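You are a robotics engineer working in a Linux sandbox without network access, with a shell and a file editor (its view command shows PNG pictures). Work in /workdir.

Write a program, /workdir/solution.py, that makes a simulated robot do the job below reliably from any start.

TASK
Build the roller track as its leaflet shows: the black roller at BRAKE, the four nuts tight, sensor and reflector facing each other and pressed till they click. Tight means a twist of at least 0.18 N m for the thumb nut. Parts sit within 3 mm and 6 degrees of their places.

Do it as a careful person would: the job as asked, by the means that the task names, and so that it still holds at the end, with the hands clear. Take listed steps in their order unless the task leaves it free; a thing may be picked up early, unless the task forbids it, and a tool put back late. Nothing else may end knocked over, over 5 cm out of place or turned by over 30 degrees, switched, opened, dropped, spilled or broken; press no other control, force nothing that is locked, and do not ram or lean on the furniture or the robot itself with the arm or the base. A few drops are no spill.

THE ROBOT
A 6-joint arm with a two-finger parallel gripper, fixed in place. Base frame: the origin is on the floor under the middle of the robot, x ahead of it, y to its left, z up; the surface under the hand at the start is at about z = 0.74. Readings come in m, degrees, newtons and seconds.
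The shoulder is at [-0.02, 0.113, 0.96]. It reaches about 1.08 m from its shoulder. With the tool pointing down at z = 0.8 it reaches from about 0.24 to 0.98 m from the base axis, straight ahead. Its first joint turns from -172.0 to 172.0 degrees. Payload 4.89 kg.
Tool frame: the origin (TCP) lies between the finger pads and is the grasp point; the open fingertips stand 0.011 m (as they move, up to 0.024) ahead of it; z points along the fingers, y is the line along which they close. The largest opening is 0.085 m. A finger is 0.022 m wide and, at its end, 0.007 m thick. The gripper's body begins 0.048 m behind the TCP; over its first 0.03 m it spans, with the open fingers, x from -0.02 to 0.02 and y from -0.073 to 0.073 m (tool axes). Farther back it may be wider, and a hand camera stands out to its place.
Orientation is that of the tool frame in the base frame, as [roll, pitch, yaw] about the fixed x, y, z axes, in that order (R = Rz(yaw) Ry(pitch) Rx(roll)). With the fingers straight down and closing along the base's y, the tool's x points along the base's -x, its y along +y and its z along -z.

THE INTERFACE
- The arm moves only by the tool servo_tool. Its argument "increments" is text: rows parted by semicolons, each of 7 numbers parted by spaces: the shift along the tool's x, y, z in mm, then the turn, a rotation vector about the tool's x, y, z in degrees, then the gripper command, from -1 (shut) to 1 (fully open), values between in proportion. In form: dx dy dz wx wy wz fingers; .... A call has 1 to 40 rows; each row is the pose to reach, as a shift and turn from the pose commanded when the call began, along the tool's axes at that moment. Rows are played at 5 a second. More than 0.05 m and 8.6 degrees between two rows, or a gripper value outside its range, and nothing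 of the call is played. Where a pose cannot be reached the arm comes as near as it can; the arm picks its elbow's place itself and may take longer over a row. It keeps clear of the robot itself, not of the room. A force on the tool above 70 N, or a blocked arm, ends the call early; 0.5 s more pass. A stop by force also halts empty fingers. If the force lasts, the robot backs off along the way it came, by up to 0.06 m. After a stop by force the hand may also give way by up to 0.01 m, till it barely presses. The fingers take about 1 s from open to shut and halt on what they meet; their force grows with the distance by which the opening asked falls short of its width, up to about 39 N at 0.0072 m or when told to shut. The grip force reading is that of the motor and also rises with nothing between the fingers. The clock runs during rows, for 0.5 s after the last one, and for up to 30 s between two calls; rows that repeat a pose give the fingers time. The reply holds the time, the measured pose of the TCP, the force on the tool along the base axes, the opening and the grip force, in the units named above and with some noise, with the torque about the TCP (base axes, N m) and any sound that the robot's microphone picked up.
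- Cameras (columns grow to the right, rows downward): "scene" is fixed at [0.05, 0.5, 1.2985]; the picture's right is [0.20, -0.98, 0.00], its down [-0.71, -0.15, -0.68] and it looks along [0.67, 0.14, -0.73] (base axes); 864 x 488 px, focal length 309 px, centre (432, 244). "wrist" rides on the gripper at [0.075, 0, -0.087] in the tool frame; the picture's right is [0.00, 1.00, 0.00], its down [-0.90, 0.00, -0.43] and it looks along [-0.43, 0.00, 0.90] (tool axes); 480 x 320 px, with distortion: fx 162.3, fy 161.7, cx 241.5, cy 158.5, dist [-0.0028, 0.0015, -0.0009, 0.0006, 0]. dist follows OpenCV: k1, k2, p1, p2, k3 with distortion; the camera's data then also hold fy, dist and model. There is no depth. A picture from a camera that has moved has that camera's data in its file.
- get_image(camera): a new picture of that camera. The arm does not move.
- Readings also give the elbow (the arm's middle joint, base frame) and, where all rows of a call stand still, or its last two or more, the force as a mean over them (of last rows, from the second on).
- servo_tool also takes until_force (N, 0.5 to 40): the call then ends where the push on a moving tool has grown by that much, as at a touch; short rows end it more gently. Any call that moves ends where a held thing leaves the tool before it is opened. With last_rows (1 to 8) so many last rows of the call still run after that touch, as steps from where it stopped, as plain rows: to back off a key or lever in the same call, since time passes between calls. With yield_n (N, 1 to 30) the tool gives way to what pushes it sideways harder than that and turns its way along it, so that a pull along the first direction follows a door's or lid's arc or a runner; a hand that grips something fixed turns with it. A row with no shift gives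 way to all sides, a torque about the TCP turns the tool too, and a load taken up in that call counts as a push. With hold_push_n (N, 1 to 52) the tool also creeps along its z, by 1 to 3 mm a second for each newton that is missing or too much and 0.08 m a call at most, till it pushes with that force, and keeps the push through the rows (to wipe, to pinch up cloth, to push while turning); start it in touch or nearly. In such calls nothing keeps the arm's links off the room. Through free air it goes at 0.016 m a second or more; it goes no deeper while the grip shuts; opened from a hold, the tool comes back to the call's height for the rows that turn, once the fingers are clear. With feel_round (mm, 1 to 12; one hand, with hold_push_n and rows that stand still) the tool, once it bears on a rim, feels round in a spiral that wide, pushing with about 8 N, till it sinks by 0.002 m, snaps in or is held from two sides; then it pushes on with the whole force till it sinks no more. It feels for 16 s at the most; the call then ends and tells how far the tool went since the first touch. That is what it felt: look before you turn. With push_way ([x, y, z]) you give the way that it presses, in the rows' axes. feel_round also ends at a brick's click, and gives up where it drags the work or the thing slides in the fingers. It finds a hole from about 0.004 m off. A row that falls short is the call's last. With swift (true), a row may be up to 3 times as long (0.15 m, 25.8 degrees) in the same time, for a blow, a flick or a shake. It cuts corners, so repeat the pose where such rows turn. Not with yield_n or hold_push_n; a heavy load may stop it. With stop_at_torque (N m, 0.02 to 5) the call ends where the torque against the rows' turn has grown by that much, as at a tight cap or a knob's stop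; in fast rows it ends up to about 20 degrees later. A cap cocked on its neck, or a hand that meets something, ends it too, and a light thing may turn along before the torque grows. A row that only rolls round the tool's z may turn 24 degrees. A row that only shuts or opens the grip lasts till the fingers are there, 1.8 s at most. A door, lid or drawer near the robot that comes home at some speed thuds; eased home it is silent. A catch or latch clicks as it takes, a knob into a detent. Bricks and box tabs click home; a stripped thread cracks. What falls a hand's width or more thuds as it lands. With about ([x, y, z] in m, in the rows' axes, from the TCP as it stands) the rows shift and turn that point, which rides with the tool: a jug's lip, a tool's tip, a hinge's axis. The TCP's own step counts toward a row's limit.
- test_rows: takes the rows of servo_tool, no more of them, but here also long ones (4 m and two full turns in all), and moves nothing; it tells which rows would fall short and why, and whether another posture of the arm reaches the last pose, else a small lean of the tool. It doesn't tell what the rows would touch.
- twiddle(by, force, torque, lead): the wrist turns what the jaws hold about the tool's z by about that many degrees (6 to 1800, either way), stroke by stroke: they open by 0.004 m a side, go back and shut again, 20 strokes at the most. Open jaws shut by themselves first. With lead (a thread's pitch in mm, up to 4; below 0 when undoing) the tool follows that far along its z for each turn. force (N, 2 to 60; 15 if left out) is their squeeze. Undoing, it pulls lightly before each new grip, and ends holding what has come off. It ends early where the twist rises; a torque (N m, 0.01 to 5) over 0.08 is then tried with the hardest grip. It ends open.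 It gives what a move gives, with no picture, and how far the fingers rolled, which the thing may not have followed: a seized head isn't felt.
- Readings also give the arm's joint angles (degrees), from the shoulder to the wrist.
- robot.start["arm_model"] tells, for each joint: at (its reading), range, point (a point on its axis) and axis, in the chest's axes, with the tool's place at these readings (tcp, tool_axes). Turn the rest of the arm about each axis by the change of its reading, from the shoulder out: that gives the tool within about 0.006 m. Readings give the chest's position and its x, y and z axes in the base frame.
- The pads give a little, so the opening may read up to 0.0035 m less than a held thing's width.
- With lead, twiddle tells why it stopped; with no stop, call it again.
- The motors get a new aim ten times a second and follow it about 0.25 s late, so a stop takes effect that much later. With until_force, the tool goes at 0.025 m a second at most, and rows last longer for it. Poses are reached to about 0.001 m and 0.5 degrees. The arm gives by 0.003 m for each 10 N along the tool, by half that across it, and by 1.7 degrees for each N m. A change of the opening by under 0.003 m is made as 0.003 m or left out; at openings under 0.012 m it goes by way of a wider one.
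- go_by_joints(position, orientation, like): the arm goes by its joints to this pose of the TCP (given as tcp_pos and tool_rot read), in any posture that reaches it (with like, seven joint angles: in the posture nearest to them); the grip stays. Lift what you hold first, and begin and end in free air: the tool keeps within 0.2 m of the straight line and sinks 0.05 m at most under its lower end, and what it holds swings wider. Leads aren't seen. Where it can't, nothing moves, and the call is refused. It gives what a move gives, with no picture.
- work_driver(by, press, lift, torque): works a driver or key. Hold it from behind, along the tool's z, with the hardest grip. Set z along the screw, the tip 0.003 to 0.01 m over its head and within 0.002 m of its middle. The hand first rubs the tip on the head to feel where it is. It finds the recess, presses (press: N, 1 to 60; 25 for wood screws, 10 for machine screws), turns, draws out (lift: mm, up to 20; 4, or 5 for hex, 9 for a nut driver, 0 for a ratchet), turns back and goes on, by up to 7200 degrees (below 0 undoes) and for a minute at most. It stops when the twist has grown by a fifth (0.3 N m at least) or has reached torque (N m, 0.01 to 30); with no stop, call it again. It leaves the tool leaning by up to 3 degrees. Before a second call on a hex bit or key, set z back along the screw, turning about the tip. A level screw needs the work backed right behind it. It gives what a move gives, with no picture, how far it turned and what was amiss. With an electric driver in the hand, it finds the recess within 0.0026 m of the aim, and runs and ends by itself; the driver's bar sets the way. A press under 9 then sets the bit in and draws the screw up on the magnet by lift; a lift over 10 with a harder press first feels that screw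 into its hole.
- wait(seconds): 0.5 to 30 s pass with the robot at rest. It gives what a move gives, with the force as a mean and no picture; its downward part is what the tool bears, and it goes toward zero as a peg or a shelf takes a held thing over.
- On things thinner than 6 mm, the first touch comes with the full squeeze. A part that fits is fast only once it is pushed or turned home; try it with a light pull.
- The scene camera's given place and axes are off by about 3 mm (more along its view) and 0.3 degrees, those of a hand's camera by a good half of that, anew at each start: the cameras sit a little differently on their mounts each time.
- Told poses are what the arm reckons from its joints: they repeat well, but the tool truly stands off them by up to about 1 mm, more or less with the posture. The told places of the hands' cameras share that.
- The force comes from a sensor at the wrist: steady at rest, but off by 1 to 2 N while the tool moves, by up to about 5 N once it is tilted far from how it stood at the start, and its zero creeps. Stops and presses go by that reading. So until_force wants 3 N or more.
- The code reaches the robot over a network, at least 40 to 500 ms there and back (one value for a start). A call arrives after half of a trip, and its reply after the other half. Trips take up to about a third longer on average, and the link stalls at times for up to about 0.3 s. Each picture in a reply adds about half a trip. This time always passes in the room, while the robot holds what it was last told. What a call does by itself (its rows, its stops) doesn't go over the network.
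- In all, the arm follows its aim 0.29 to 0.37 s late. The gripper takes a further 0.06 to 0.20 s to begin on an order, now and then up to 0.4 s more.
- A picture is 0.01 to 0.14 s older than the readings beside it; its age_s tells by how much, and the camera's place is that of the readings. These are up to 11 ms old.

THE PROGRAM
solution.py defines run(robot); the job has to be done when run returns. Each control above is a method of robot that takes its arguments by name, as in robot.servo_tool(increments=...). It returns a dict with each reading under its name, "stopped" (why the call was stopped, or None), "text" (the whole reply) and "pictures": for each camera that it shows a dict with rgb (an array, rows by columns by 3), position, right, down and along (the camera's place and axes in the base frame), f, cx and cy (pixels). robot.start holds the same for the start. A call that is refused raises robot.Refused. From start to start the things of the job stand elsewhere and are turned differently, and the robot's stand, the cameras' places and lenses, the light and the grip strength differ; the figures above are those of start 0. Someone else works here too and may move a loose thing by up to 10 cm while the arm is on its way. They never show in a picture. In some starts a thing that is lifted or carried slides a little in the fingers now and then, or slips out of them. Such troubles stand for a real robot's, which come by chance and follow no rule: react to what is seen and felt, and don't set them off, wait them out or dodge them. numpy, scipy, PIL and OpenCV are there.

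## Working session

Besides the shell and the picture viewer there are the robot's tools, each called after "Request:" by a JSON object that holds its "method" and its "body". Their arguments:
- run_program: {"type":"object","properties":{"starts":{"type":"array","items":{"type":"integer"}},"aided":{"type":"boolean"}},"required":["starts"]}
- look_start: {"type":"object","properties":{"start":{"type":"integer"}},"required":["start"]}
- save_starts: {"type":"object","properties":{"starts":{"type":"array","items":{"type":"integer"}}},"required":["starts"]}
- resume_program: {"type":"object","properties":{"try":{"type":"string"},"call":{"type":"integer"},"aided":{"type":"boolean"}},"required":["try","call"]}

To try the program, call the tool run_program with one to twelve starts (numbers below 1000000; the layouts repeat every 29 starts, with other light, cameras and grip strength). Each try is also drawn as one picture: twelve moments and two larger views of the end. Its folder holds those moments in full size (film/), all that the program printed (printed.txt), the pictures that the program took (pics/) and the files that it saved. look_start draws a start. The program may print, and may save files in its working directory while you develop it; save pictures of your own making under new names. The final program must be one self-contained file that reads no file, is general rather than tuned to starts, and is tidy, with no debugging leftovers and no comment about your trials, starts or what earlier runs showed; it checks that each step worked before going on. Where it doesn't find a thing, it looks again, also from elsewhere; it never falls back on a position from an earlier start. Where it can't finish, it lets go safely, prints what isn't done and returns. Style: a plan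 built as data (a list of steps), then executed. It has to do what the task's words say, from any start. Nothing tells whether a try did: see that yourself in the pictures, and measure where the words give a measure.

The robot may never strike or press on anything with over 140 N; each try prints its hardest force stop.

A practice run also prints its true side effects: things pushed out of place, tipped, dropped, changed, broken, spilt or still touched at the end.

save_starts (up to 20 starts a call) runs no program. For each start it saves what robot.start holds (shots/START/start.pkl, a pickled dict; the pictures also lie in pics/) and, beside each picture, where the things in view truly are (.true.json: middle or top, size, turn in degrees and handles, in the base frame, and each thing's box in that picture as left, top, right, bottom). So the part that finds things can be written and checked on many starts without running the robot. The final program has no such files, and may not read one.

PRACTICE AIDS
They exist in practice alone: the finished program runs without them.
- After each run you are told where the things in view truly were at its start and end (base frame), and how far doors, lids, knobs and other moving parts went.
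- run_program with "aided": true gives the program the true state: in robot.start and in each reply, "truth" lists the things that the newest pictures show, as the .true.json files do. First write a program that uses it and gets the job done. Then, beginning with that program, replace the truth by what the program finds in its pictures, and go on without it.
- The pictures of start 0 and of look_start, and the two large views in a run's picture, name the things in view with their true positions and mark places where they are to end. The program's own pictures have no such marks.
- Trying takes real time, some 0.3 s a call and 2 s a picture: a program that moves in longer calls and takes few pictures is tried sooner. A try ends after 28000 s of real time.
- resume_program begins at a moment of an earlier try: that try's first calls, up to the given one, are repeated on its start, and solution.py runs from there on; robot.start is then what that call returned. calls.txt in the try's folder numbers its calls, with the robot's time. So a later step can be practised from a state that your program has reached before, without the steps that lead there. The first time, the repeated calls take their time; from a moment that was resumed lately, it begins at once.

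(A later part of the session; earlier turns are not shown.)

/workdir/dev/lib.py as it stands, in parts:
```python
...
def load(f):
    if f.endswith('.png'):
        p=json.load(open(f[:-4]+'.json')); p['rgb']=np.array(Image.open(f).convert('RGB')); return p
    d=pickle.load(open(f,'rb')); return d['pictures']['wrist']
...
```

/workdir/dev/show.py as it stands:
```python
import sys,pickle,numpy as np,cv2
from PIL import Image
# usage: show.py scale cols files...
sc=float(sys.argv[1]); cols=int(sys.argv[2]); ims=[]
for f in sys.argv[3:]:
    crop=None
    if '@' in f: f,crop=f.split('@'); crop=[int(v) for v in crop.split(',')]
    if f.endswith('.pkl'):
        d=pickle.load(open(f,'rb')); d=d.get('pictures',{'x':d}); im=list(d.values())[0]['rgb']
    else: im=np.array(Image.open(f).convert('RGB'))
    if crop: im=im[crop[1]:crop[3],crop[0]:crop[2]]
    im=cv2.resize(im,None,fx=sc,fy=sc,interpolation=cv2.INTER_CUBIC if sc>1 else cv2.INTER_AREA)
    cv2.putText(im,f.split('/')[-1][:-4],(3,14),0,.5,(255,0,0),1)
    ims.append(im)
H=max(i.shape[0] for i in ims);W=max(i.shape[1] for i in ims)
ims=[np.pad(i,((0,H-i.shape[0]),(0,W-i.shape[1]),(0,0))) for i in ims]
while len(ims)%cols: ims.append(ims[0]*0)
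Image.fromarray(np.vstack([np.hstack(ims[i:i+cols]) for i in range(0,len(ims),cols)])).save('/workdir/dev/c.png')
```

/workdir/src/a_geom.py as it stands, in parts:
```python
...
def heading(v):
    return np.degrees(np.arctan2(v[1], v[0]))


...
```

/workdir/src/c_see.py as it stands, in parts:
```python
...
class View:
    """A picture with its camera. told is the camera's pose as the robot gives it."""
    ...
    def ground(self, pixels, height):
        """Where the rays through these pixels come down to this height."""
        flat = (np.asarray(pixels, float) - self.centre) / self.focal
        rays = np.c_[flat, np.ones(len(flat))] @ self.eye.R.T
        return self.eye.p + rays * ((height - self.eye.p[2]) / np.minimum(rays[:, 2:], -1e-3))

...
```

```bash
cd /workdir && cat dev/arm0.py && cat dev/eng.py && cat dev/reach.py && cat dev/tab.py && cat solution.py | head -80
```

```text
def down(az):
    return turn(Z, az) @ np.diag([1., -1., -1.])
class Arm:
    def __init__(s, robot):
        s.r = robot; s.g = 1.0; s.take(robot.start); s.cmd=s.pose
    def take(s, d):
        s.d = d; s.pose = Pose(np.array(d['tcp_pos'])*1000, Rotation.from_euler('xyz',d['tool_rot'],degrees=True).as_matrix()); return d
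    def move(s, *goals, w=None, step=45, ang=8.0, hold=1, **kw):
        if w is not None: s.g=np.clip(w/42.5-1,-1,1)
        path=[]; a=s.cmd
        for b in goals:
            d=(a.inv*b).vec(); n=max(1,int(np.ceil(max(np.linalg.norm(d[:3])/step,np.linalg.norm(d[3:])/ang))))
            path+=[a.nudged(d*k/n) for k in range(1,n+1)]; a=b
        path+=[a]*hold
        while path:
            part,path=path[:40],path[40:]
            d=s.take(s.r.servo_tool(increments='; '.join(' '.join(f'{v:.3f}' for v in [*(s.cmd.inv*p).vec(),s.g]) for p in part),**kw))
            s.cmd=part[-1]
            if d['stopped']: s.cmd=s.pose; break
        return d
    def snap(s,name,cam='wrist'):
        d=s.r.get_image(camera=cam)
        pickle.dump({k:v for k,v in d.items()},open(f'{name}.pkl','wb'))
        return d
    def err(s,goal=None): return np.round(((goal or s.cmd).inv*s.pose).vec(),2)
import numpy as np, cv2, pickle
from scipy.spatial.transform import Rotation
from scipy.spatial import cKDTree
from scipy import ndimage

X, Y, Z = np.eye(3)

def turn(axis, degrees):
    return Rotation.from_rotvec(np.radians(degrees) * np.asarray(axis, float)).as_matrix()

def unit(v):
    v = np.asarray(v, float)
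    return v / np.linalg.norm(v, axis=-1, keepdims=True)

class Pose:
    def __init__(self, p=(0, 0, 0), R=np.eye(3)):
        self.p, self.R = np.array(p, float), np.array(R, float)
    def __mul__(self, other):
        return Pose(self(other.p), self.R @ other.R)
    def __call__(self, points):
        return np.asarray(points, float) @ self.R.T + self.p
    @property
    def inv(self):
        return Pose(-self.R.T @ self.p, self.R.T)
    @property
    def yaw(self):
        return np.degrees(np.arctan2(self.R[1, 0], self.R[0, 0]))
    def nudged(self, d):
        return self * Pose(d[:3], Rotation.from_rotvec(d[3:], degrees=True).as_matrix())
    def vec(self):
        return np.r_[self.p, Rotation.from_matrix(self.R).as_rotvec(degrees=True)]

class Shape:
    SPACING = 1.5
    def __init__(self):
        self.solids, self.rods, self.lines = [], [], []
    def line(self, a, b, face1, face2):
        a, b = np.asarray(a, float), np.asarray(b, float)
        n = max(1, int(np.linalg.norm(b - a) / self.SPACING + 0.37))
        t = (np.arange(n)[:, None] + 0.5) / n
        self.lines.append(np.hstack([a + t * (b - a), np.tile(np.r_[unit(b - a), face1, face2], (n, 1))]))
    def prism(self, outline, low, high, at=Pose(), solid=True, edges=True):
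        pts = np.c_[np.asarray(outline, float), np.zeros(len(outline))]
        sides = unit(np.cross(np.roll(pts, -1, 0) - pts, Z)) @ at.R.T
        lo, hi, up = at(pts + low * Z), at(pts + high * Z), at.R[:, 2]
        if solid:
            normals = np.vstack([sides, up, -up])
            self.solids.append((normals, np.sum(normals * np.vstack([lo, hi[0], lo[0]]), 1)))
        for i in range(len(pts) if edges else 0):
            self.line(lo[i - 1], lo[i], sides[i - 1], -up)
            self.line(hi[i - 1], hi[i], sides[i - 1], up)
            self.line(lo[i], hi[i], sides[i - 1], sides[i])
        return self
    def box(self, xs, ys, zs, **how):
        (x0, x1), (y0, y1) = sorted(xs), sorted(ys)
        return self.prism([(x0, y0), (x1, y0), (x1, y1), (x0, y1)], *zs, **how)
    def ring(self, radius, z, facing, at=Pose(), rim=False):
        a = np.linspace(0, 2 * np.pi, max(12, int(6.3 * radius / self.SPACING)), endpoint=False)
        out = np.c_[np.cos(a), np.sin(a), 0 * a]
        face = np.tile(facing * Z, (len(a), 1))
        parts = [np.cross(Z, out), face, out if rim else face]
        self.lines.append(np.hstack([at(radius * out + z * Z)] + [v @ at.R.T for v in parts]))
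        return self
    def rod(self, radius, low, high, at=Pose(), rims=(-1, 1)):
        a = np.linspace(0, 2 * np.pi, 12, endpoint=False)
        self.prism(radius * np.c_[np.cos(a), np.sin(a)], low, high, at, edges=False)
        n = int((high - low) / self.SPACING + 0.37)
        self.rods.append((at(np.outer(low + (np.arange(n) + 0.5) / n * (high - low), Z)), at.R[:, 2], radius))
        for facing in rims:
            self.ring(radius, high if facing > 0 else low, facing, at, rim=True)
        return self
    def hides(self, eye, points):
        hidden = np.zeros(len(points), bool)
        for normals, offsets in self.solids:
            room = offsets - 0.15 - normals @ eye
            rate = (points - eye) @ normals.T
            t = room / np.where(np.abs(rate) < 1e-9, 1e-9, rate)
            enter = np.where(rate < 0, t, 0).max(1)
            hidden |= enter < np.minimum(np.where(rate >= 0, t, 1).min(1), 1)
        return hidden
    def edges(self, eye):
        e = np.vstack(self.lines)
        points, along = [e[:, :3]], [e[:, 3:6]]
        to_eye = eye - e[:, :3]
        seen = [(np.sum(to_eye * e[:, 6:9], 1) > 0) | (np.sum(to_eye * e[:, 9:], 1) > 0)]
        for axis_points, axis, radius in self.rods:
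            out = eye - axis_points[0]
            out -= axis * (out @ axis)
            c = min(radius / np.linalg.norm(out), 0.99)
            for side in (-1, 1):
                points.append(axis_points + radius * (c * unit(out) + side * np.sqrt(1 - c * c) * np.cross(axis, unit(out))))
                along.append(np.tile(axis, (len(axis_points), 1)))
                seen.append(np.ones(len(axis_points), bool))
        return np.vstack(points), np.vstack(along), np.concatenate(seen)

class View:
    def __init__(self, pic):
        self.rgb = pic['rgb']
        axes = Rotation.from_matrix(np.array([pic['right'], pic['down'], pic['along']]).T).as_matrix()
        self.told = Pose(np.array(pic['position']) * 1000, axes)
        self.K = np.array([[pic['f'], 0, pic['cx']], [0, pic.get('fy', pic['f']), pic['cy']], [0, 0, 1]])
        self.dist = np.array(pic.get('dist', np.zeros(5)), float)
        self.smooth = cv2.GaussianBlur(self.rgb.astype(np.float32), (0, 0), 0.6)
        self.free = np.ones(self.rgb.shape[:2], bool)
    def pixels(self, q):
        z = np.maximum(q[..., 2], 1e-3)
        x, y = np.clip(q[..., 0] / z, -3, 3), np.clip(q[..., 1] / z, -3, 3)
        r = x * x + y * y
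        k1, k2, p1, p2, k3 = self.dist
        m = 1 + r * (k1 + r * (k2 + r * k3))
        return np.stack([self.K[0, 0] * (x * m + 2 * p1 * x * y + p2 * (r + 2 * x * x)) + self.K[0, 2],
                         self.K[1, 1] * (y * m + p1 * (r + 2 * y * y) + 2 * p2 * x * y) + self.K[1, 2]], -1)

def sample(image, uv):
    uv = uv.astype(np.float32)
    return cv2.remap(image, uv[..., 0], uv[..., 1], cv2.INTER_CUBIC, borderMode=cv2.BORDER_REPLICATE)

def match(view, shape, rel, reach):
    """rel: shape pose in camera"""
    eye = rel.inv.p
    P, T, seen = shape.edges(eye)
    uv = view.pixels(rel(P))
    h, w = view.free.shape
    idx = np.flatnonzero(seen & (uv[:, 0] > 3) & (uv[:, 0] < w - 4) & (uv[:, 1] > 3) & (uv[:, 1] < h - 4))
    idx = idx[view.free[uv[idx, 1].round().astype(int), uv[idx, 0].round().astype(int)]]
    idx = idx[~shape.hides(eye, P[idx])]
    if len(idx)<3: return None
    uv = uv[idx]
    t = view.pixels(rel(P[idx] + 0.5 * T[idx])) - uv
    t = unit(t+1e-9); n = t[:, ::-1] * [1, -1]
    pairs = cKDTree(uv).query_pairs(3.0, output_type='ndarray')
    i, j = pairs.T
    d = uv[j] - uv[i]
    bad = (np.abs(np.sum(d * n[i], 1)) > 0.9) | (np.abs(np.sum(d * n[j], 1)) > 0.9)
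    keep = np.ones(len(uv), bool); keep[pairs[bad].ravel()] = False
    idx, uv, t, n = idx[keep], uv[keep], t[keep], n[keep]
    if len(idx)<3: return None
    s = np.arange(-reach - 1, reach + 1.01, 0.5)
    prof = sum(sample(view.smooth, uv[:, None] + s[None, :, None] * n[:, None] + k * t[:, None]) for k in (-1, 0, 1)) / 3
    g = np.linalg.norm(prof[:, 2:] - prof[:, :-2], axis=2); s = s[1:-1]
    peak = (g[:, 1:-1] >= g[:, :-2]) & (g[:, 1:-1] > g[:, 2:])
    score = peak * np.sqrt(g[:, 1:-1]) * np.exp(-0.5 * (s[1:-1] / (0.7 * reach)) ** 2)
    k = score.argmax(1) + 1; r = np.arange(len(k))
    a, b, c = g[r, k - 1], g[r, k], g[r, k + 1]
    off = s[k] + 0.25 * (a - c) / np.minimum(a - 2 * b + c, -1e-6)
    wgt = np.clip((b - 4) / 16, 0, 1) * (score.max(1) > 0)
    return idx, n, np.sum((uv + np.where(wgt>0,off,0)[:, None] * n) * n, 1), wgt
import json,numpy as np,pickle
for s in range(29):
    d=pickle.load(open(f'shots/{s}/start.pkl','rb')); m=d['arm_model']
    T={}
    for c in ('scene','wrist'):
        for t in json.load(open(f'shots/{s}/pics/000_{c}.true.json'))['things']: T[(t['name'],tuple(t['centre']))]=t
    T=list(T.values()); fr=[t for t in T if t['name']=='track frame'][0]
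    ax=(np.array(m['point'][0])+d['chest position'])[:2]*1000
    a=np.radians(fr['yaw']); R=np.array([[np.cos(a),-np.sin(a)],[np.sin(a),np.cos(a)]])
    D=lambda p:int(np.linalg.norm(np.array(fr['centre'][:2])*1000+R@p-ax))
    far=lambda n:max(int(np.linalg.norm(np.array(t['centre'][:2])*1000-ax)) for t in T if n in t['name'])
    P=np.array(m['point'])
    print(s,ax,d['chest position'][2],np.round([np.linalg.norm(P[3]-P[2]),np.linalg.norm(P[4]-P[3]),np.linalg.norm(np.array(m['tcp'])-P[5])],3),'stud',max(D([x,y]) for x in(-123,107) for y in(-60,60)),'peg',max(D([61,y]) for y in(-86,86)),'pins',D([168,0]),'slots',max(D([x,0]) for x in (-146,130)),'| roller',far('roller'),'nut',far('nut'),'stop',far('end'),'sens',far('light'))
import json,numpy as np
for s in range(32):
    T={}
    for c in ('scene','wrist'):
        for t in json.load(open(f'shots/{s}/pics/000_{c}.true.json'))['things']:
            T[(t['name'],tuple(t['centre']))]=t
    T=list(T.values())
    fr=[t for t in T if t['name']=='track frame'][0]
    print('---',s,'frame',fr['centre'],fr['yaw'],fr['size'], 'r=%.2f'%np.hypot(*fr['centre'][:2]))
    a=np.radians(-45); R=np.array([[np.cos(a),np.sin(a)],[-np.sin(a),np.cos(a)]])
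    out=[]
    for t in T:
        if t is fr: continue
        p=R@(np.array(t['centre'][:2])-fr['centre'][:2])
        out.append(f"{t['name'][:7]}({p[0]*1000:.0f},{p[1]*1000:.0f},{t['centre'][2]*1000:.0f};{t['yaw']:.0f},{t['tilt']})")
    if s<12 or s>28: print(' '.join(out))
    else: print(' '.join(o for o in out if o[:3] in('lig','end','ref')), len(out))
import numpy as np, cv2, pickle
from scipy.spatial.transform import Rotation
from scipy.spatial import cKDTree
from scipy import ndimage

X, Y, Z = np.eye(3)

def turn(axis, degrees):
    return Rotation.from_rotvec(np.radians(degrees) * np.asarray(axis, float)).as_matrix()

def unit(v):
    v = np.asarray(v, float)
    return v / np.linalg.norm(v, axis=-1, keepdims=True)

class Pose:
    def __init__(self, p=(0, 0, 0), R=np.eye(3)):
        self.p, self.R = np.array(p, float), np.array(R, float)
    def __mul__(self, other):
        return Pose(self(other.p), self.R @ other.R)
    def __call__(self, points):
        return np.asarray(points, float) @ self.R.T + self.p
    @property
    def inv(self):
        return Pose(-self.R.T @ self.p, self.R.T)
    @property
    def yaw(self):
        return np.degrees(np.arctan2(self.R[1, 0], self.R[0, 0]))
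    def nudged(self, d):
        return self * Pose(d[:3], Rotation.from_rotvec(d[3:], degrees=True).as_matrix())
    def vec(self):
        return np.r_[self.p, Rotation.from_matrix(self.R).as_rotvec(degrees=True)]

class Shape:
    SPACING = 1.5
    def __init__(self):
        self.solids, self.rods, self.lines = [], [], []
    def line(self, a, b, face1, face2):
        a, b = np.asarray(a, float), np.asarray(b, float)
        n = max(1, int(np.linalg.norm(b - a) / self.SPACING + 0.37))
        t = (np.arange(n)[:, None] + 0.5) / n
        self.lines.append(np.hstack([a + t * (b - a), np.tile(np.r_[unit(b - a), face1, face2], (n, 1))]))
    def prism(self, outline, low, high, at=Pose(), solid=True, edges=True):
        pts = np.c_[np.asarray(outline, float), np.zeros(len(outline))]
        sides = unit(np.cross(np.roll(pts, -1, 0) - pts, Z)) @ at.R.T
        lo, hi, up = at(pts + low * Z), at(pts + high * Z), at.R[:, 2]
        if solid:
            normals = np.vstack([sides, up, -up])
            self.solids.append((normals, np.sum(normals * np.vstack([lo, hi[0], lo[0]]), 1)))
        for i in range(len(pts) if edges else 0):
            self.line(lo[i - 1], lo[i], sides[i - 1], -up)
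            self.line(hi[i - 1], hi[i], sides[i - 1], up)
            self.line(lo[i], hi[i], sides[i - 1], sides[i])
        return self
    def box(self, xs, ys, zs, **how):
        (x0, x1), (y0, y1) = sorted(xs), sorted(ys)
        return self.prism([(x0, y0), (x1, y0), (x1, y1), (x0, y1)], *zs, **how)
    def ring(self, radius, z, facing, at=Pose(), rim=False):
        a = np.linspace(0, 2 * np.pi, max(12, int(6.3 * radius / self.SPACING)), endpoint=False)
        out = np.c_[np.cos(a), np.sin(a), 0 * a]
        face = np.tile(facing * Z, (len(a), 1))
        parts = [np.cross(Z, out), face, out if rim else face]
        self.lines.append(np.hstack([at(radius * out + z * Z)] + [v @ at.R.T for v in parts]))
        return self
    def rod(self, radius, low, high, at=Pose(), rims=(-1, 1)):
        a = np.linspace(0, 2 * np.pi, 12, endpoint=False)
        self.prism(radius * np.c_[np.cos(a), np.sin(a)], low, high, at, edges=False)
        n = int((high - low) / self.SPACING + 0.37)
        self.rods.append((at(np.outer(low + (np.arange(n) + 0.5) / n * (high - low), Z)), at.R[:, 2], radius))
        for facing in rims:
            self.ring(radius, high if facing > 0 else low, facing, at, rim=True)
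        return self
    def hides(self, eye, points):
        hidden = np.zeros(len(points), bool)
        for normals, offsets in self.solids:
            room = offsets - 0.15 - normals @ eye
            rate = (points - eye) @ normals.T
            t = room / np.where(np.abs(rate) < 1e-9, 1e-9, rate)
            enter = np.where(rate < 0, t, 0).max(1)
            hidden |= enter < np.minimum(np.where(rate >= 0, t, 1).min(1), 1)
        return hidden
```

View /workdir/start0/pics/000_scene.png

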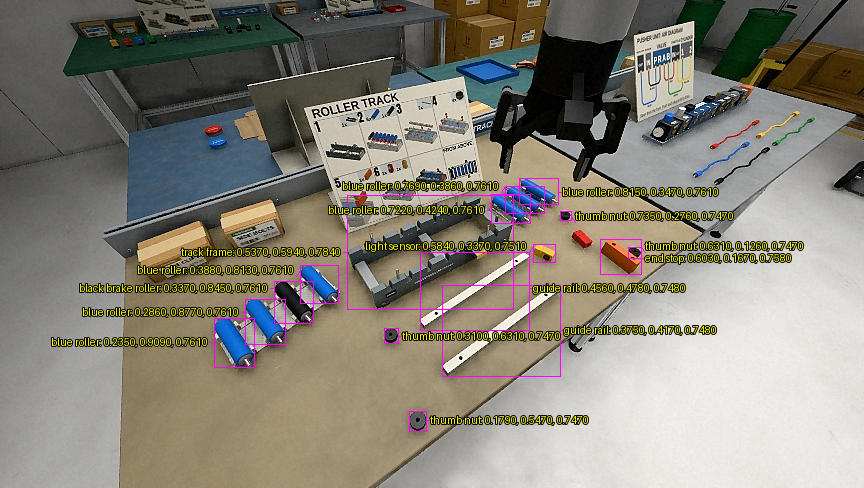

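```bash
cd /workdir && python3 dev/show.py 1.4 3 runs/007_start1/v00.pkl runs/007_start2/v00.pkl runs/007_start3/v00.pkl runs/007_start4/v00.pkl runs/007_start5/v00.pkl runs/007_start6/v00.pkl; python3 - <<'E'
import pickle,numpy as np
d=pickle.load(open('/workdir/shots/0/start.pkl','rb'))
print({k:v for k,v in d.items() if k not in('pictures',)})
import json
for t in json.load(open('/workdir/shots/0/pics/000_scene.true.json'))['things']: print({k:v for k,v in t.items() if k!='box'})
E
tail -60 solution.py
```

```text
{'stopped': None, 'text': 'clock: 0.0\ntcp_pos: [0.4304, 0.4265, 1.0703]\ntool_rot: [-180.0, 0.0, 180.0]\nforce: [0.0, 0.0, 0.0]\nft_torque: [0.0, 0.0, 0.0]\ngrip_width: 0.0851\ngrasp_force: 0.1\njoint angles: [35.3, 8.5, 0.0, 91.4, 99.9, 90.0, 35.4]\nelbow: [0.1072, 0.0419, 1.3801]\nchest position: [-0.0002, 0.0002, 0.96]\nchest axes: [[1.0, 0.0, 0.0], [0.0, 1.0, 0.0], [0.0, 0.0, 1.0]]', 'clock': 0.0, 'tcp_pos': [0.4304, 0.4265, 1.0703], 'tool_rot': [-180.0, 0.0, 180.0], 'force': [0.0, 0.0, 0.0], 'ft_torque': [0.0, 0.0, 0.0], 'grip_width': 0.0851, 'grasp_force': 0.1, 'joint angles': [35.3, 8.5, 0.0, 91.4, 99.9, 90.0, 35.4], 'elbow': [0.1072, 0.0419, 1.3801], 'chest position': [-0.0002, 0.0002, 0.96], 'chest axes': [[1.0, 0.0, 0.0], [0.0, 1.0, 0.0], [0.0, 0.0, 1.0]], 'arm_model': {'at': [35.33, 8.52, 0.0, 91.45, 99.93, 90.02, 35.36], 'range': [[-170.0, 170.0], [-95.0, 112.0], [0.0, 0.0], [2.0, 164.0], [-66.0, 273.0], [-170.0, 170.0], [-175.0, 175.0]], 'point': [[0.06, 0.0, 0.0], [-0.0198, 0.1126, 0.0], [-0.0198, 0.1126, 0.0], [0.1073, 0.0421, 0.4203], [0.4223, 0.2654, 0.3524], [0.3489, 0.369, 0.3524], [0.4304, 0.4267, 0.2524]], 'axis': [[0.0, 0.0, 1.0], [-0.5782, 0.8159, 0.0], [0.0, 0.0, 0.0], [-0.5782, 0.8159, 0.0], [0.5782, -0.8159, 0.0], [-0.8159, -0.5782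, 0.0007], [-0.0003, -0.0007, -1.0]], 'slides': [False, False, False, False, False, False, False], 'tcp': [0.4304, 0.4266, 0.1103], 'tool_axes': [[-1.0, 0.0006, 0.0003], [0.0006, 1.0, -0.0007], [-0.0003, -0.0007, -1.0]]}}
{'name': 'track frame', 'centre': [0.537, 0.594, 0.784], 'size': [0.36, 0.2, 0.088], 'yaw': -45.0, 'tilt': 0, 'foot_top_z': [0.74, 0.828]}
{'name': 'black brake roller', 'centre': [0.337, 0.845, 0.761], 'size': [0.03, 0.03, 0.132], 'yaw': -32.0, 'tilt': 90, 'foot_top_z': [0.743, 0.778]}
{'name': 'blue roller', 'centre': [0.235, 0.909, 0.761], 'size': [0.03, 0.03, 0.132], 'yaw': -32.0, 'tilt': 90, 'foot_top_z': [0.743, 0.778]}
{'name': 'blue roller', 'centre': [0.286, 0.877, 0.761], 'size': [0.03, 0.03, 0.132], 'yaw': -32.0, 'tilt': 90, 'foot_top_z': [0.743, 0.778]}
{'name': 'blue roller', 'centre': [0.388, 0.813, 0.761], 'size': [0.03, 0.03, 0.132], 'yaw': -32.0, 'tilt': 90, 'foot_top_z': [0.743, 0.778]}
{'name': 'blue roller', 'centre': [0.722, 0.424, 0.761], 'size': [0.03, 0.03, 0.132], 'yaw': -40.0, 'tilt': 90, 'foot_top_z': [0.743, 0.778]}
{'name': 'blue roller', 'centre': [0.769, 0.386, 0.761], 'size': [0.03, 0.03, 0.132], 'yaw': -40.0, 'tilt': 90, 'foot_top_z': [0.743, 0.778]}
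{'name': 'blue roller', 'centre': [0.815, 0.347, 0.761], 'size': [0.03, 0.03, 0.132], 'yaw': -40.0, 'tilt': 90, 'foot_top_z': [0.743, 0.778]}
{'name': 'guide rail', 'centre': [0.375, 0.417, 0.748], 'size': [0.3, 0.016, 0.016], 'yaw': -43.0, 'tilt': 0, 'foot_top_z': [0.74, 0.756]}
{'name': 'guide rail', 'centre': [0.456, 0.478, 0.748], 'size': [0.3, 0.016, 0.016], 'yaw': -42.0, 'tilt': 0, 'foot_top_z': [0.74, 0.756]}
{'name': 'end stop', 'centre': [0.603, 0.167, 0.758], 'size': [0.018, 0.08, 0.036], 'yaw': -47.0, 'tilt': 0, 'foot_top_z': [0.74, 0.776]}
{'name': 'thumb nut', 'centre': [0.179, 0.547, 0.747], 'size': [0.026, 0.026, 0.015], 'yaw': -147.0, 'tilt': 0, 'foot_top_z': [0.74, 0.755]}
{'name': 'thumb nut', 'centre': [0.631, 0.126, 0.747], 'size': [0.026, 0.026, 0.015], 'yaw': 108.0, 'tilt': 0, 'foot_top_z': [0.74, 0.755]}
{'name': 'thumb nut', 'centre': [0.31, 0.631, 0.747], 'size': [0.026, 0.026, 0.015], 'yaw': -115.0, 'tilt': 0, 'foot_top_z': [0.74, 0.755]}
{'name': 'thumb nut', 'centre': [0.735, 0.276, 0.747], 'size': [0.026, 0.026, 0.015], 'yaw': 18.0, 'tilt': 0, 'foot_top_z': [0.74, 0.755]}
{'name': 'light sensor', 'centre': [0.584, 0.337, 0.751], 'size': [0.022, 0.022, 0.044], 'yaw': -131.0, 'tilt': 90, 'foot_top_z': [0.74, 0.762]}
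    idx = np.flatnonzero(seen & (uv[:, 0] > 3) & (uv[:, 0] < w - 4) & (uv[:, 1] > 3) & (uv[:, 1] < h - 4))
    idx = idx[view.free[uv[idx, 1].round().astype(int), uv[idx, 0].round().astype(int)]]
    idx = idx[~shape.hides(eye, P[idx])]
    if len(idx)<3: return None
    uv = uv[idx]
    t = view.pixels(rel(P[idx] + 0.5 * T[idx])) - uv
    t = unit(t+1e-9); n = t[:, ::-1] * [1, -1]
    pairs = cKDTree(uv).query_pairs(3.0, output_type='ndarray')
    i, j = pairs.T
    d = uv[j] - uv[i]
    bad = (np.abs(np.sum(d * n[i], 1)) > 0.9) | (np.abs(np.sum(d * n[j], 1)) > 0.9)
    keep = np.ones(len(uv), bool); keep[pairs[bad].ravel()] = False
    idx, uv, t, n = idx[keep], uv[keep], t[keep], n[keep]
    if len(idx)<3: return None
    s = np.arange(-reach - 1, reach + 1.01, 0.5)
    prof = sum(sample(view.smooth, uv[:, None] + s[None, :, None] * n[:, None] + k * t[:, None]) for k in (-1, 0, 1)) / 3
    g = np.linalg.norm(prof[:, 2:] - prof[:, :-2], axis=2); s = s[1:-1]
    peak = (g[:, 1:-1] >= g[:, :-2]) & (g[:, 1:-1] > g[:, 2:])
    score = peak * np.sqrt(g[:, 1:-1]) * np.exp(-0.5 * (s[1:-1] / (0.7 * reach)) ** 2)
    k = score.argmax(1) + 1; r = np.arange(len(k))
    a, b, c = g[r, k - 1], g[r, k], g[r, k + 1]
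    off = s[k] + 0.25 * (a - c) / np.minimum(a - 2 * b + c, -1e-6)
    wgt = np.clip((b - 4) / 16, 0, 1) * (score.max(1) > 0)
    return idx, n, np.sum((uv + np.where(wgt>0,off,0)[:, None] * n) * n, 1), wgt
def down(az):
    return turn(Z, az) @ np.diag([1., -1., -1.])
class Arm:
    def __init__(s, robot):
        s.r = robot; s.g = 1.0; s.take(robot.start); s.cmd=s.pose
    def take(s, d):
        s.d = d; s.pose = Pose(np.array(d['tcp_pos'])*1000, Rotation.from_euler('xyz',d['tool_rot'],degrees=True).as_matrix()); return d
    def move(s, *goals, w=None, step=45, ang=8.0, hold=1, **kw):
        if w is not None: s.g=np.clip(w/42.5-1,-1,1)
        path=[]; a=s.cmd
        for b in goals:
            d=(a.inv*b).vec(); n=max(1,int(np.ceil(max(np.linalg.norm(d[:3])/step,np.linalg.norm(d[3:])/ang))))
            path+=[a.nudged(d*k/n) for k in range(1,n+1)]; a=b
        path+=[a]*hold
        while path:
            part,path=path[:40],path[40:]
            d=s.take(s.r.servo_tool(increments='; '.join(' '.join(f'{v:.3f}' for v in [*(s.cmd.inv*p).vec(),s.g]) for p in part),**kw))
            s.cmd=part[-1]
            if d['stopped']: s.cmd=s.pose; break
        return d
    def snap(s,name,cam='wrist'):
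        d=s.r.get_image(camera=cam)
        pickle.dump({k:v for k,v in d.items()},open(f'{name}.pkl','wb'))
        return d
    def err(s,goal=None): return np.round(((goal or s.cmd).inv*s.pose).vec(),2)
def run(robot):
    a=Arm(robot)
    F=Pose((537.46,592.75,740),turn(Z,-45.57))
    def at(x,y,z,az=-90): return F*Pose((x,y,z),down(az))
    a.move(at(0,0,200),w=45)
    a.move(at(0,0,33),step=20)
    d=a.move(a.cmd,w=0,hold=0); print(d['grip_width'],d['grasp_force'],d['force'],a.err())
    for k in range(1,9):
        d=a.move(at(0,-2*k,33),step=1,hold=2); print(k,np.round(F.inv(a.pose.p),2),np.round(F.R.T@d['force'],1),d['stopped'])
        if np.linalg.norm(d['force'])>30: break
    a.move(a.cmd,w=45,hold=3); a.move(at(0,0,200)); a.snap('x')
```

View /workdir/dev/c.png

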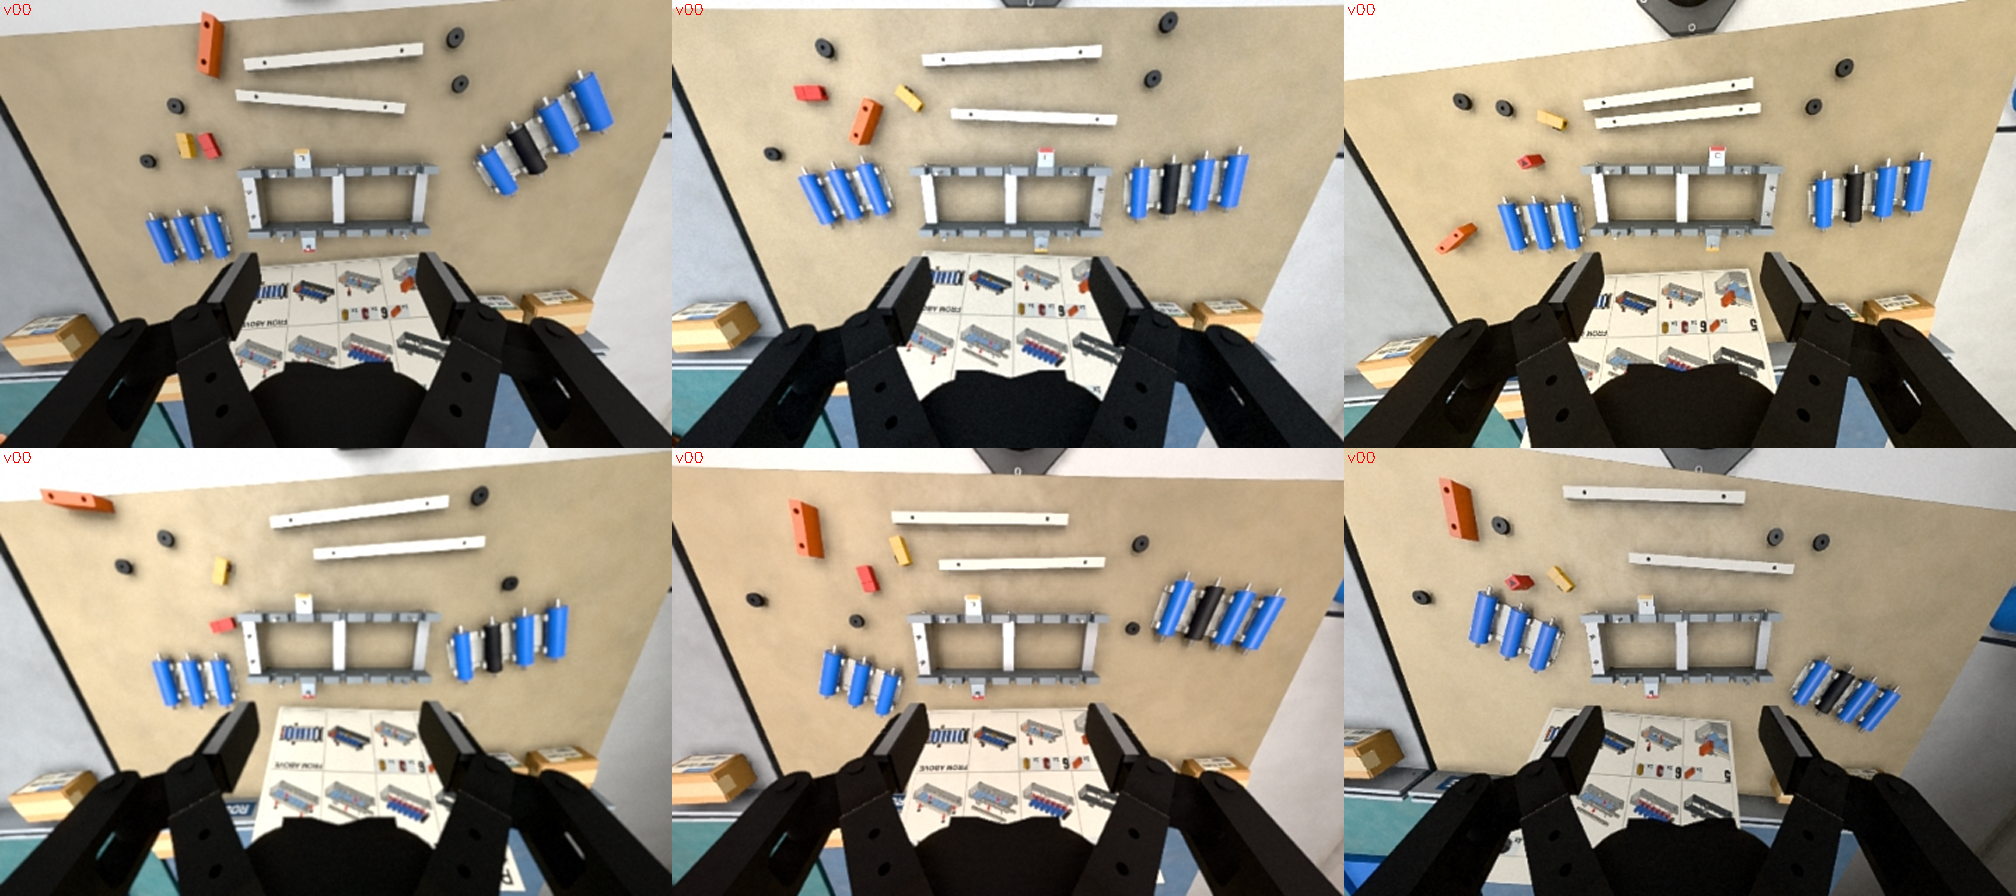

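```bash
cd /workdir && python3 - <<'E'
import pickle,json,numpy as np
for s in range(32):
    d=pickle.load(open(f'shots/{s}/start.pkl','rb'))
    T=[t for c in('scene','wrist') for t in json.load(open(f'shots/{s}/pics/000_{c}.true.json'))['things']]
    fr=[t for t in T if t['name']=='track frame'][0]
    b=np.array(d['chest position'])+d['arm_model']['point'][0]
    f=np.array(fr['centre'])-b; t=np.array(d['tcp_pos'])-b
    print(s,d['tcp_pos'],d['tool_rot'],'az',round(np.degrees(np.arctan2(t[1],t[0]))),round(np.degrees(np.arctan2(f[1],f[0]))),'r',round(np.hypot(*t[:2]),2),round(np.hypot(*f[:2]),2),fr['yaw'],fr['foot_top_z'][0],d['joint angles'][0],d['joint angles'][6], np.round(b,3))
print(d['pictures']['wrist'].keys(), d['pictures']['wrist']['position'],d['pictures']['wrist']['right'])
E
cat dev/e4.py dev/e5.py | head -60
```

```text
0 [0.4304, 0.4265, 1.0703] [-180.0, 0.0, 180.0] az 49 51 r 0.56 0.76 -45.0 0.74 35.3 35.4 [0.06 0.   0.96]
1 [0.3552, 0.5191, 1.0963] [180.0, 0.0, 179.9] az 60 53 r 0.6 0.86 -47.0 0.74 47.4 47.5 [ 0.06 -0.    0.96]
2 [0.5155, 0.2533, 1.0711] [180.0, 0.0, -180.0] az 29 42 r 0.52 0.81 135.0 0.74 14.2 14.2 [0.06 0.   0.96]
3 [0.1361, 0.5902, 1.0338] [180.0, 0.0, -179.9] az 83 40 r 0.6 0.71 129.0 0.74 69.6 69.6 [ 0.06 -0.    0.96]
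4 [0.5534, -0.0907, 1.0817] [180.0, 0.1, -179.9] az -10 39 r 0.5 0.83 -48.0 0.74 -26.0 -26.0 [0.06 0.   0.96]
5 [0.4379, 0.2431, 1.0867] [-180.0, 0.1, 180.0] az 33 46 r 0.45 0.73 -44.0 0.74 15.4 15.4 [0.06 0.   0.96]
6 [0.6334, -0.0879, 1.0843] [180.0, -0.1, -180.0] az -9 47 r 0.58 0.73 -39.0 0.74 -22.1 -22.1 [0.06 0.   0.96]
7 [0.5584, 0.0485, 1.0474] [179.9, 0.0, -179.9] az 6 54 r 0.5 0.81 -49.0 0.74 -10.0 -10.1 [0.06 0.   0.96]
8 [0.2916, 0.3651, 1.0063] [-180.0, 0.1, -179.9] az 58 43 r 0.43 0.85 -44.0 0.74 39.6 39.5 [0.06 0.   0.96]
9 [0.3966, 0.2858, 1.0579] [180.0, -0.1, 179.9] az 40 49 r 0.44 0.74 -46.0 0.74 22.6 22.7 [ 0.06 -0.    0.96]
10 [0.1697, 0.5911, 1.103] [180.0, 0.0, -180.0] az 79 41 r 0.6 0.81 -46.0 0.74 66.6 66.6 [0.06 0.   0.96]
11 [0.4133, 0.3439, 1.0881] [179.9, 0.1, 179.9] az 44 43 r 0.49 0.73 -41.0 0.74 28.4 28.6 [ 0.06 -0.    0.96]
12 [0.5685, 0.0017, 1.0743] [-180.0, 0.0, -180.0] az 0 50 r 0.51 0.78 -38.0 0.74 -15.1 -15.1 [0.06 0.   0.96]
13 [0.1012, 0.494, 1.0514] [-180.0, 0.0, -180.0] az 85 50 r 0.5 0.72 -49.0 0.74 69.5 69.5 [ 0.06 -0.    0.96]
14 [0.5705, 0.2497, 1.044] [-180.0, 0.0, -180.0] az 26 43 r 0.57 0.75 -50.0 0.74 12.4 12.4 [0.06 0.   0.96]
15 [0.0834, 0.5899, 1.0707] [179.9, 0.0, -179.9] az 88 55 r 0.59 0.75 -41.0 0.74 74.6 74.5 [0.06 0.   0.96]
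16 [0.2084, 0.5152, 1.0531] [-180.0, 0.1, -180.0] az 74 50 r 0.54 0.78 137.0 0.74 59.5 59.5 [0.06 0.   0.96]
17 [0.5138, 0.2183, 1.0968] [-180.0, 0.0, -179.9] az 26 43 r 0.5 0.79 -44.0 0.74 10.3 10.2 [0.06 0.   0.96]
18 [0.4204, 0.4121, 1.0608] [180.0, -0.1, -180.0] az 49 56 r 0.55 0.73 -42.0 0.74 34.7 34.7 [0.06 0.   0.96]
19 [0.3965, 0.2244, 1.0157] [-180.0, 0.1, 180.0] az 34 52 r 0.4 0.76 -40.0 0.74 14.4 14.4 [0.06 0.   0.96]
20 [0.2765, 0.4512, 1.0072] [-180.0, 0.0, -179.9] az 64 43 r 0.5 0.84 -43.0 0.74 48.8 48.8 [0.06 0.   0.96]
21 [0.4813, 0.2428, 1.0644] [-179.9, -0.1, -179.9] az 30 43 r 0.49 0.79 -45.0 0.74 14.0 13.9 [0.06 0.   0.96]
22 [0.3041, 0.4309, 1.0168] [-180.0, 0.0, 180.0] az 60 39 r 0.5 0.76 -47.0 0.74 44.8 44.7 [0.06 0.   0.96]
23 [0.5246, 0.1983, 1.0779] [-180.0, 0.0, -180.0] az 23 54 r 0.51 0.65 -46.0 0.74 7.7 7.7 [0.06 0.   0.96]
24 [0.1783, 0.4455, 1.0613] [-180.0, 0.0, -180.0] az 75 44 r 0.46 0.74 -46.0 0.74 58.2 58.2 [ 0.06 -0.    0.96]
25 [0.559, 0.0355, 1.0254] [-180.0, 0.0, -180.0] az 4 43 r 0.5 0.78 -46.0 0.74 -11.5 -11.4 [0.06 0.   0.96]
26 [0.5108, 0.3717, 1.104] [180.0, 0.0, 180.0] az 40 42 r 0.58 0.79 -45.0 0.74 26.3 26.2 [0.06 0.   0.96]
27 [0.0779, 0.4536, 1.0364] [-180.0, 0.0, -180.0] az 88 52 r 0.45 0.85 -48.0 0.74 70.6 70.6 [0.06 0.   0.96]
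28 [0.6056, -0.0262, 1.0663] [179.9, 0.1, 179.9] az -3 41 r 0.55 0.81 -52.0 0.74 -17.0 -16.9 [0.06 0.   0.96]
29 [0.5593, 0.0319, 1.1086] [180.0, 0.0, -180.0] az 4 51 r 0.5 0.76 -45.0 0.74 -11.9 -11.9 [0.06 0.   0.96]
30 [0.4714, 0.4218, 1.01] [-180.0, 0.0, 180.0] az 46 53 r 0.59 0.86 -47.0 0.74 32.6 32.5 [ 0.06 -0.    0.96]
31 [0.5078, 0.2693, 1.1028] [-180.0, 0.1, -180.0] az 31 42 r 0.52 0.81 135.0 0.74 16.2 16.2 [ 0.06 -0.    0.96]
dict_keys(['position', 'right', 'down', 'along', 'f', 'cx', 'cy', 'fy', 'dist', 'model', 'age_s', 'rgb']) [0.4332 0.2686 1.1897] [-0.e+00  1.e+00 -4.e-04]
def run(robot):
    a=Arm(robot)
    T=robot.start['truth']; pickle.dump(T,open('truth.pkl','wb'))
    fr=[t for t in T if t['name']=='track frame'][0]
    yaw=fr['yaw'] if fr['yaw']<45 else fr['yaw']-180
    W=Pose((fr['centre'][0]*1000,fr['centre'][1]*1000,740),turn(Z,yaw))
    CAM=np.array([75,0,-87.]); AL=np.array([-0.431,0,0.902]); k=[0]
    def view(tgt,az,dist,pitch=0,low=False):
        R=down(az)@turn(Y,pitch); g=Pose(np.array(tgt)-R@(CAM+AL*dist),R)
        if low: a.move(g,hold=2)
        else: a.move(Pose(np.r_[a.cmd.p[:2],max(a.cmd.p[2],900)],a.cmd.R),Pose(np.r_[g.p[:2],max(g.p[2],900)],R),g,hold=2)
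        d=a.snap(f'v{k[0]:02d}'); k[0]+=1; pickle.dump(a.d['tcp_pos']+a.d['tool_rot'],open(f'p{k[0]-1:02d}.pkl','wb'))
        return View(d['pictures']['wrist'])
    near=yaw+270
    view(W((0,60,0)),near,500,5)
    view(W((-280,0,0)),near,360,10)
    view(W((0,20,60)),near-30,270,15)
    view(W((0,20,60)),near+30,270,15)
    view(W((0,-67,40)),near+4,230,-25)
    v=view(W((330,-20,0)),near,360,10)
    c=v.rgb.astype(float)+4
    spots=[]
    for m in ((c[...,0]>1.9*c[...,1])&(c[...,2]>0.72*c[...,1])&(c[...,0]>70),(c[...,1]>1.7*c[...,2])&(c[...,0]<1.5*c[...,1])&(c[...,0]>70)):
        n,lab,st,cen=cv2.connectedComponentsWithStats(m.astype(np.uint8)); best=None
        for i in range(1,n):
            d=v.told.R@np.r_[(cen[i]-v.K[:2,2])/v.K[0,0],1]; p=v.told.p+d*(755-v.told.p[2])/d[2]; q=W.inv(p)
            if 130<q[0]<600 and -330<q[1]<110 and (best is None or st[i,4]>best[0]): best=(st[i,4],p)
        if best: spots.append(best[1]); print(best[0],np.round(W.inv(best[1])))
    for p in spots:
        view(p,near-60,190,0); view(p,near+30,190,0,low=True)
def run(robot):
    a=Arm(robot)
    F=Pose((537.46,592.75,740),turn(Z,-45.57))
    def at(x,y,z,az=-90): return F*Pose((x,y,z),down(az))
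    a.move(at(0,0,200),w=45)
    a.move(at(0,0,33),step=20)
    d=a.move(a.cmd,w=0,hold=0); print(d['grip_width'],d['grasp_force'],d['force'],a.err())
    for k in range(1,9):
        d=a.move(at(0,-2*k,33),step=1,hold=2); print(k,np.round(F.inv(a.pose.p),2),np.round(F.R.T@d['force'],1),d['stopped'])
        if np.linalg.norm(d['force'])>30: break
    a.move(a.cmd,w=45,hold=3); a.move(at(0,0,200)); a.snap('x')
```

```bash
cd /workdir && cat > dev/t4.py <<'E'
from lib import *
for s in range(32):
    d=pickle.load(open(f'../shots/{s}/start.pkl','rb'))
    T=[t for c in('scene','wrist') for t in json.load(open(f'../shots/{s}/pics/000_{c}.true.json'))['things']]
    fr=[t for t in T if t['name']=='track frame'][0]
    b=1000*(np.array(d['chest position'])+d['arm_model']['point'][0])
    v=View(d['pictures']['scene'])
    r,c=np.nonzero(v.colours['blue'])
    P=v.ground(np.c_[c,r],765)-b; D=np.hypot(*P[:,:2].T); P=P[(D>400)&(D<1100)]
    az=heading(P.T)
    print(s,len(P),np.round(np.percentile(az,[5,25,50,75,95])),round(np.mean(np.percentile(az,[15,85]))),round(heading(np.array(fr['centre'])*1000-b)))
E
cd dev && python3 t4.py; ls ../runs/007_start3/ ../runs/007_start3/pics | head -50; cat ../runs/007_start3/calls.txt | head
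```

```text
0 3605 [24. 32. 69. 77. 80.] 54 51
1 4347 [ -3. 106. 109. 111. 112.] 74 53
2 4614 [17. 22. 60. 69. 73.] 45 42
3 3130 [15. 21. 62. 71. 75.] 46 40
4 3209 [18. 33. 62. 66. 68.] 44 39
5 2996 [20. 28. 72. 80. 83.] 52 46
6 2329 [19. 27. 69. 74. 77.] 49 47
7 4880 [27. 35. 81. 84. 86.] 58 54
8 4912 [22. 27. 61. 70. 73.] 48 43
9 3175 [19. 25. 70. 77. 80.] 50 49
10 3606 [ 20.  26. 107. 112. 117.] 69 41
11 3518 [16. 21. 64. 73. 76.] 46 43
12 4903 [26. 32. 71. 74. 76.] 52 50
13 5241 [-176.   26.   69.   77.  174.] 51 50
14 3674 [18. 25. 68. 72. 74.] 47 43
15 5102 [25. 30. 42. 79. 83.] 54 55
16 1202 [20. 27. 71. 79. 82.] 51 50
17 4607 [ 26. 116. 120. 123. 129.] 118 43
18 827 [30. 72. 78. 81. 84.] 59 56
19 2264 [25. 31. 70. 78. 81.] 54 52
20 2708 [ 22. 114. 118. 122. 127.] 91 43
21 3842 [20. 25. 58. 66. 70.] 45 43
22 5336 [-105.   18.   57.   65.   68.] 41 39
23 3182 [24. 29. 54. 76. 80.] 53 54
24 3809 [ 19.  23.  29.  69. 104.] 47 44
25 3511 [18. 24. 66. 72. 75.] 47 43
26 3254 [20. 62. 70. 73. 74.] 49 42
27 2565 [ 30.  76. 114. 116. 119.] 95 52
28 2759 [ 20. 110. 113. 116. 118.] 93 41
29 3029 [25. 42. 75. 78. 80.] 55 51
30 948 [ 27.  29.  33.  36. 111.] 54 53
31 2497 [18. 38. 67. 71. 73.] 47 42
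../runs/007_start3/:
calls.txt
film
film.png
p00.pkl
p01.pkl
p02.pkl
p03.pkl
p04.pkl
p05.pkl
p06.pkl
p07.pkl
p08.pkl
p09.pkl
pics
printed.txt
solution.py
truth.pkl
v00.pkl
v01.pkl
v02.pkl
v03.pkl
v04.pkl
v05.pkl
v06.pkl
v07.pkl
v08.pkl
v09.pkl

../runs/007_start3/pics:
000_scene.json
000_scene.png
000_wrist.json
000_wrist.png
002_wrist.json
002_wrist.png
005_wrist.json
005_wrist.png
007_wrist.json
007_wrist.png
010_wrist.json
010_wrist.png
012_wrist.json
012_wrist.png
015_wrist.json
015_wrist.png
017_wrist.json
017_wrist.png
020_wrist.json
020_wrist.png
1 3.7 s servo_tool
2 3.8 s get_image
3 6.8 s servo_tool
4 6.9 s get_image
5 9.9 s servo_tool
6 10.0 s get_image
7 13.2 s servo_tool
8 13.3 s get_image
9 16.1 s servo_tool
10 16.2 s get_image
```

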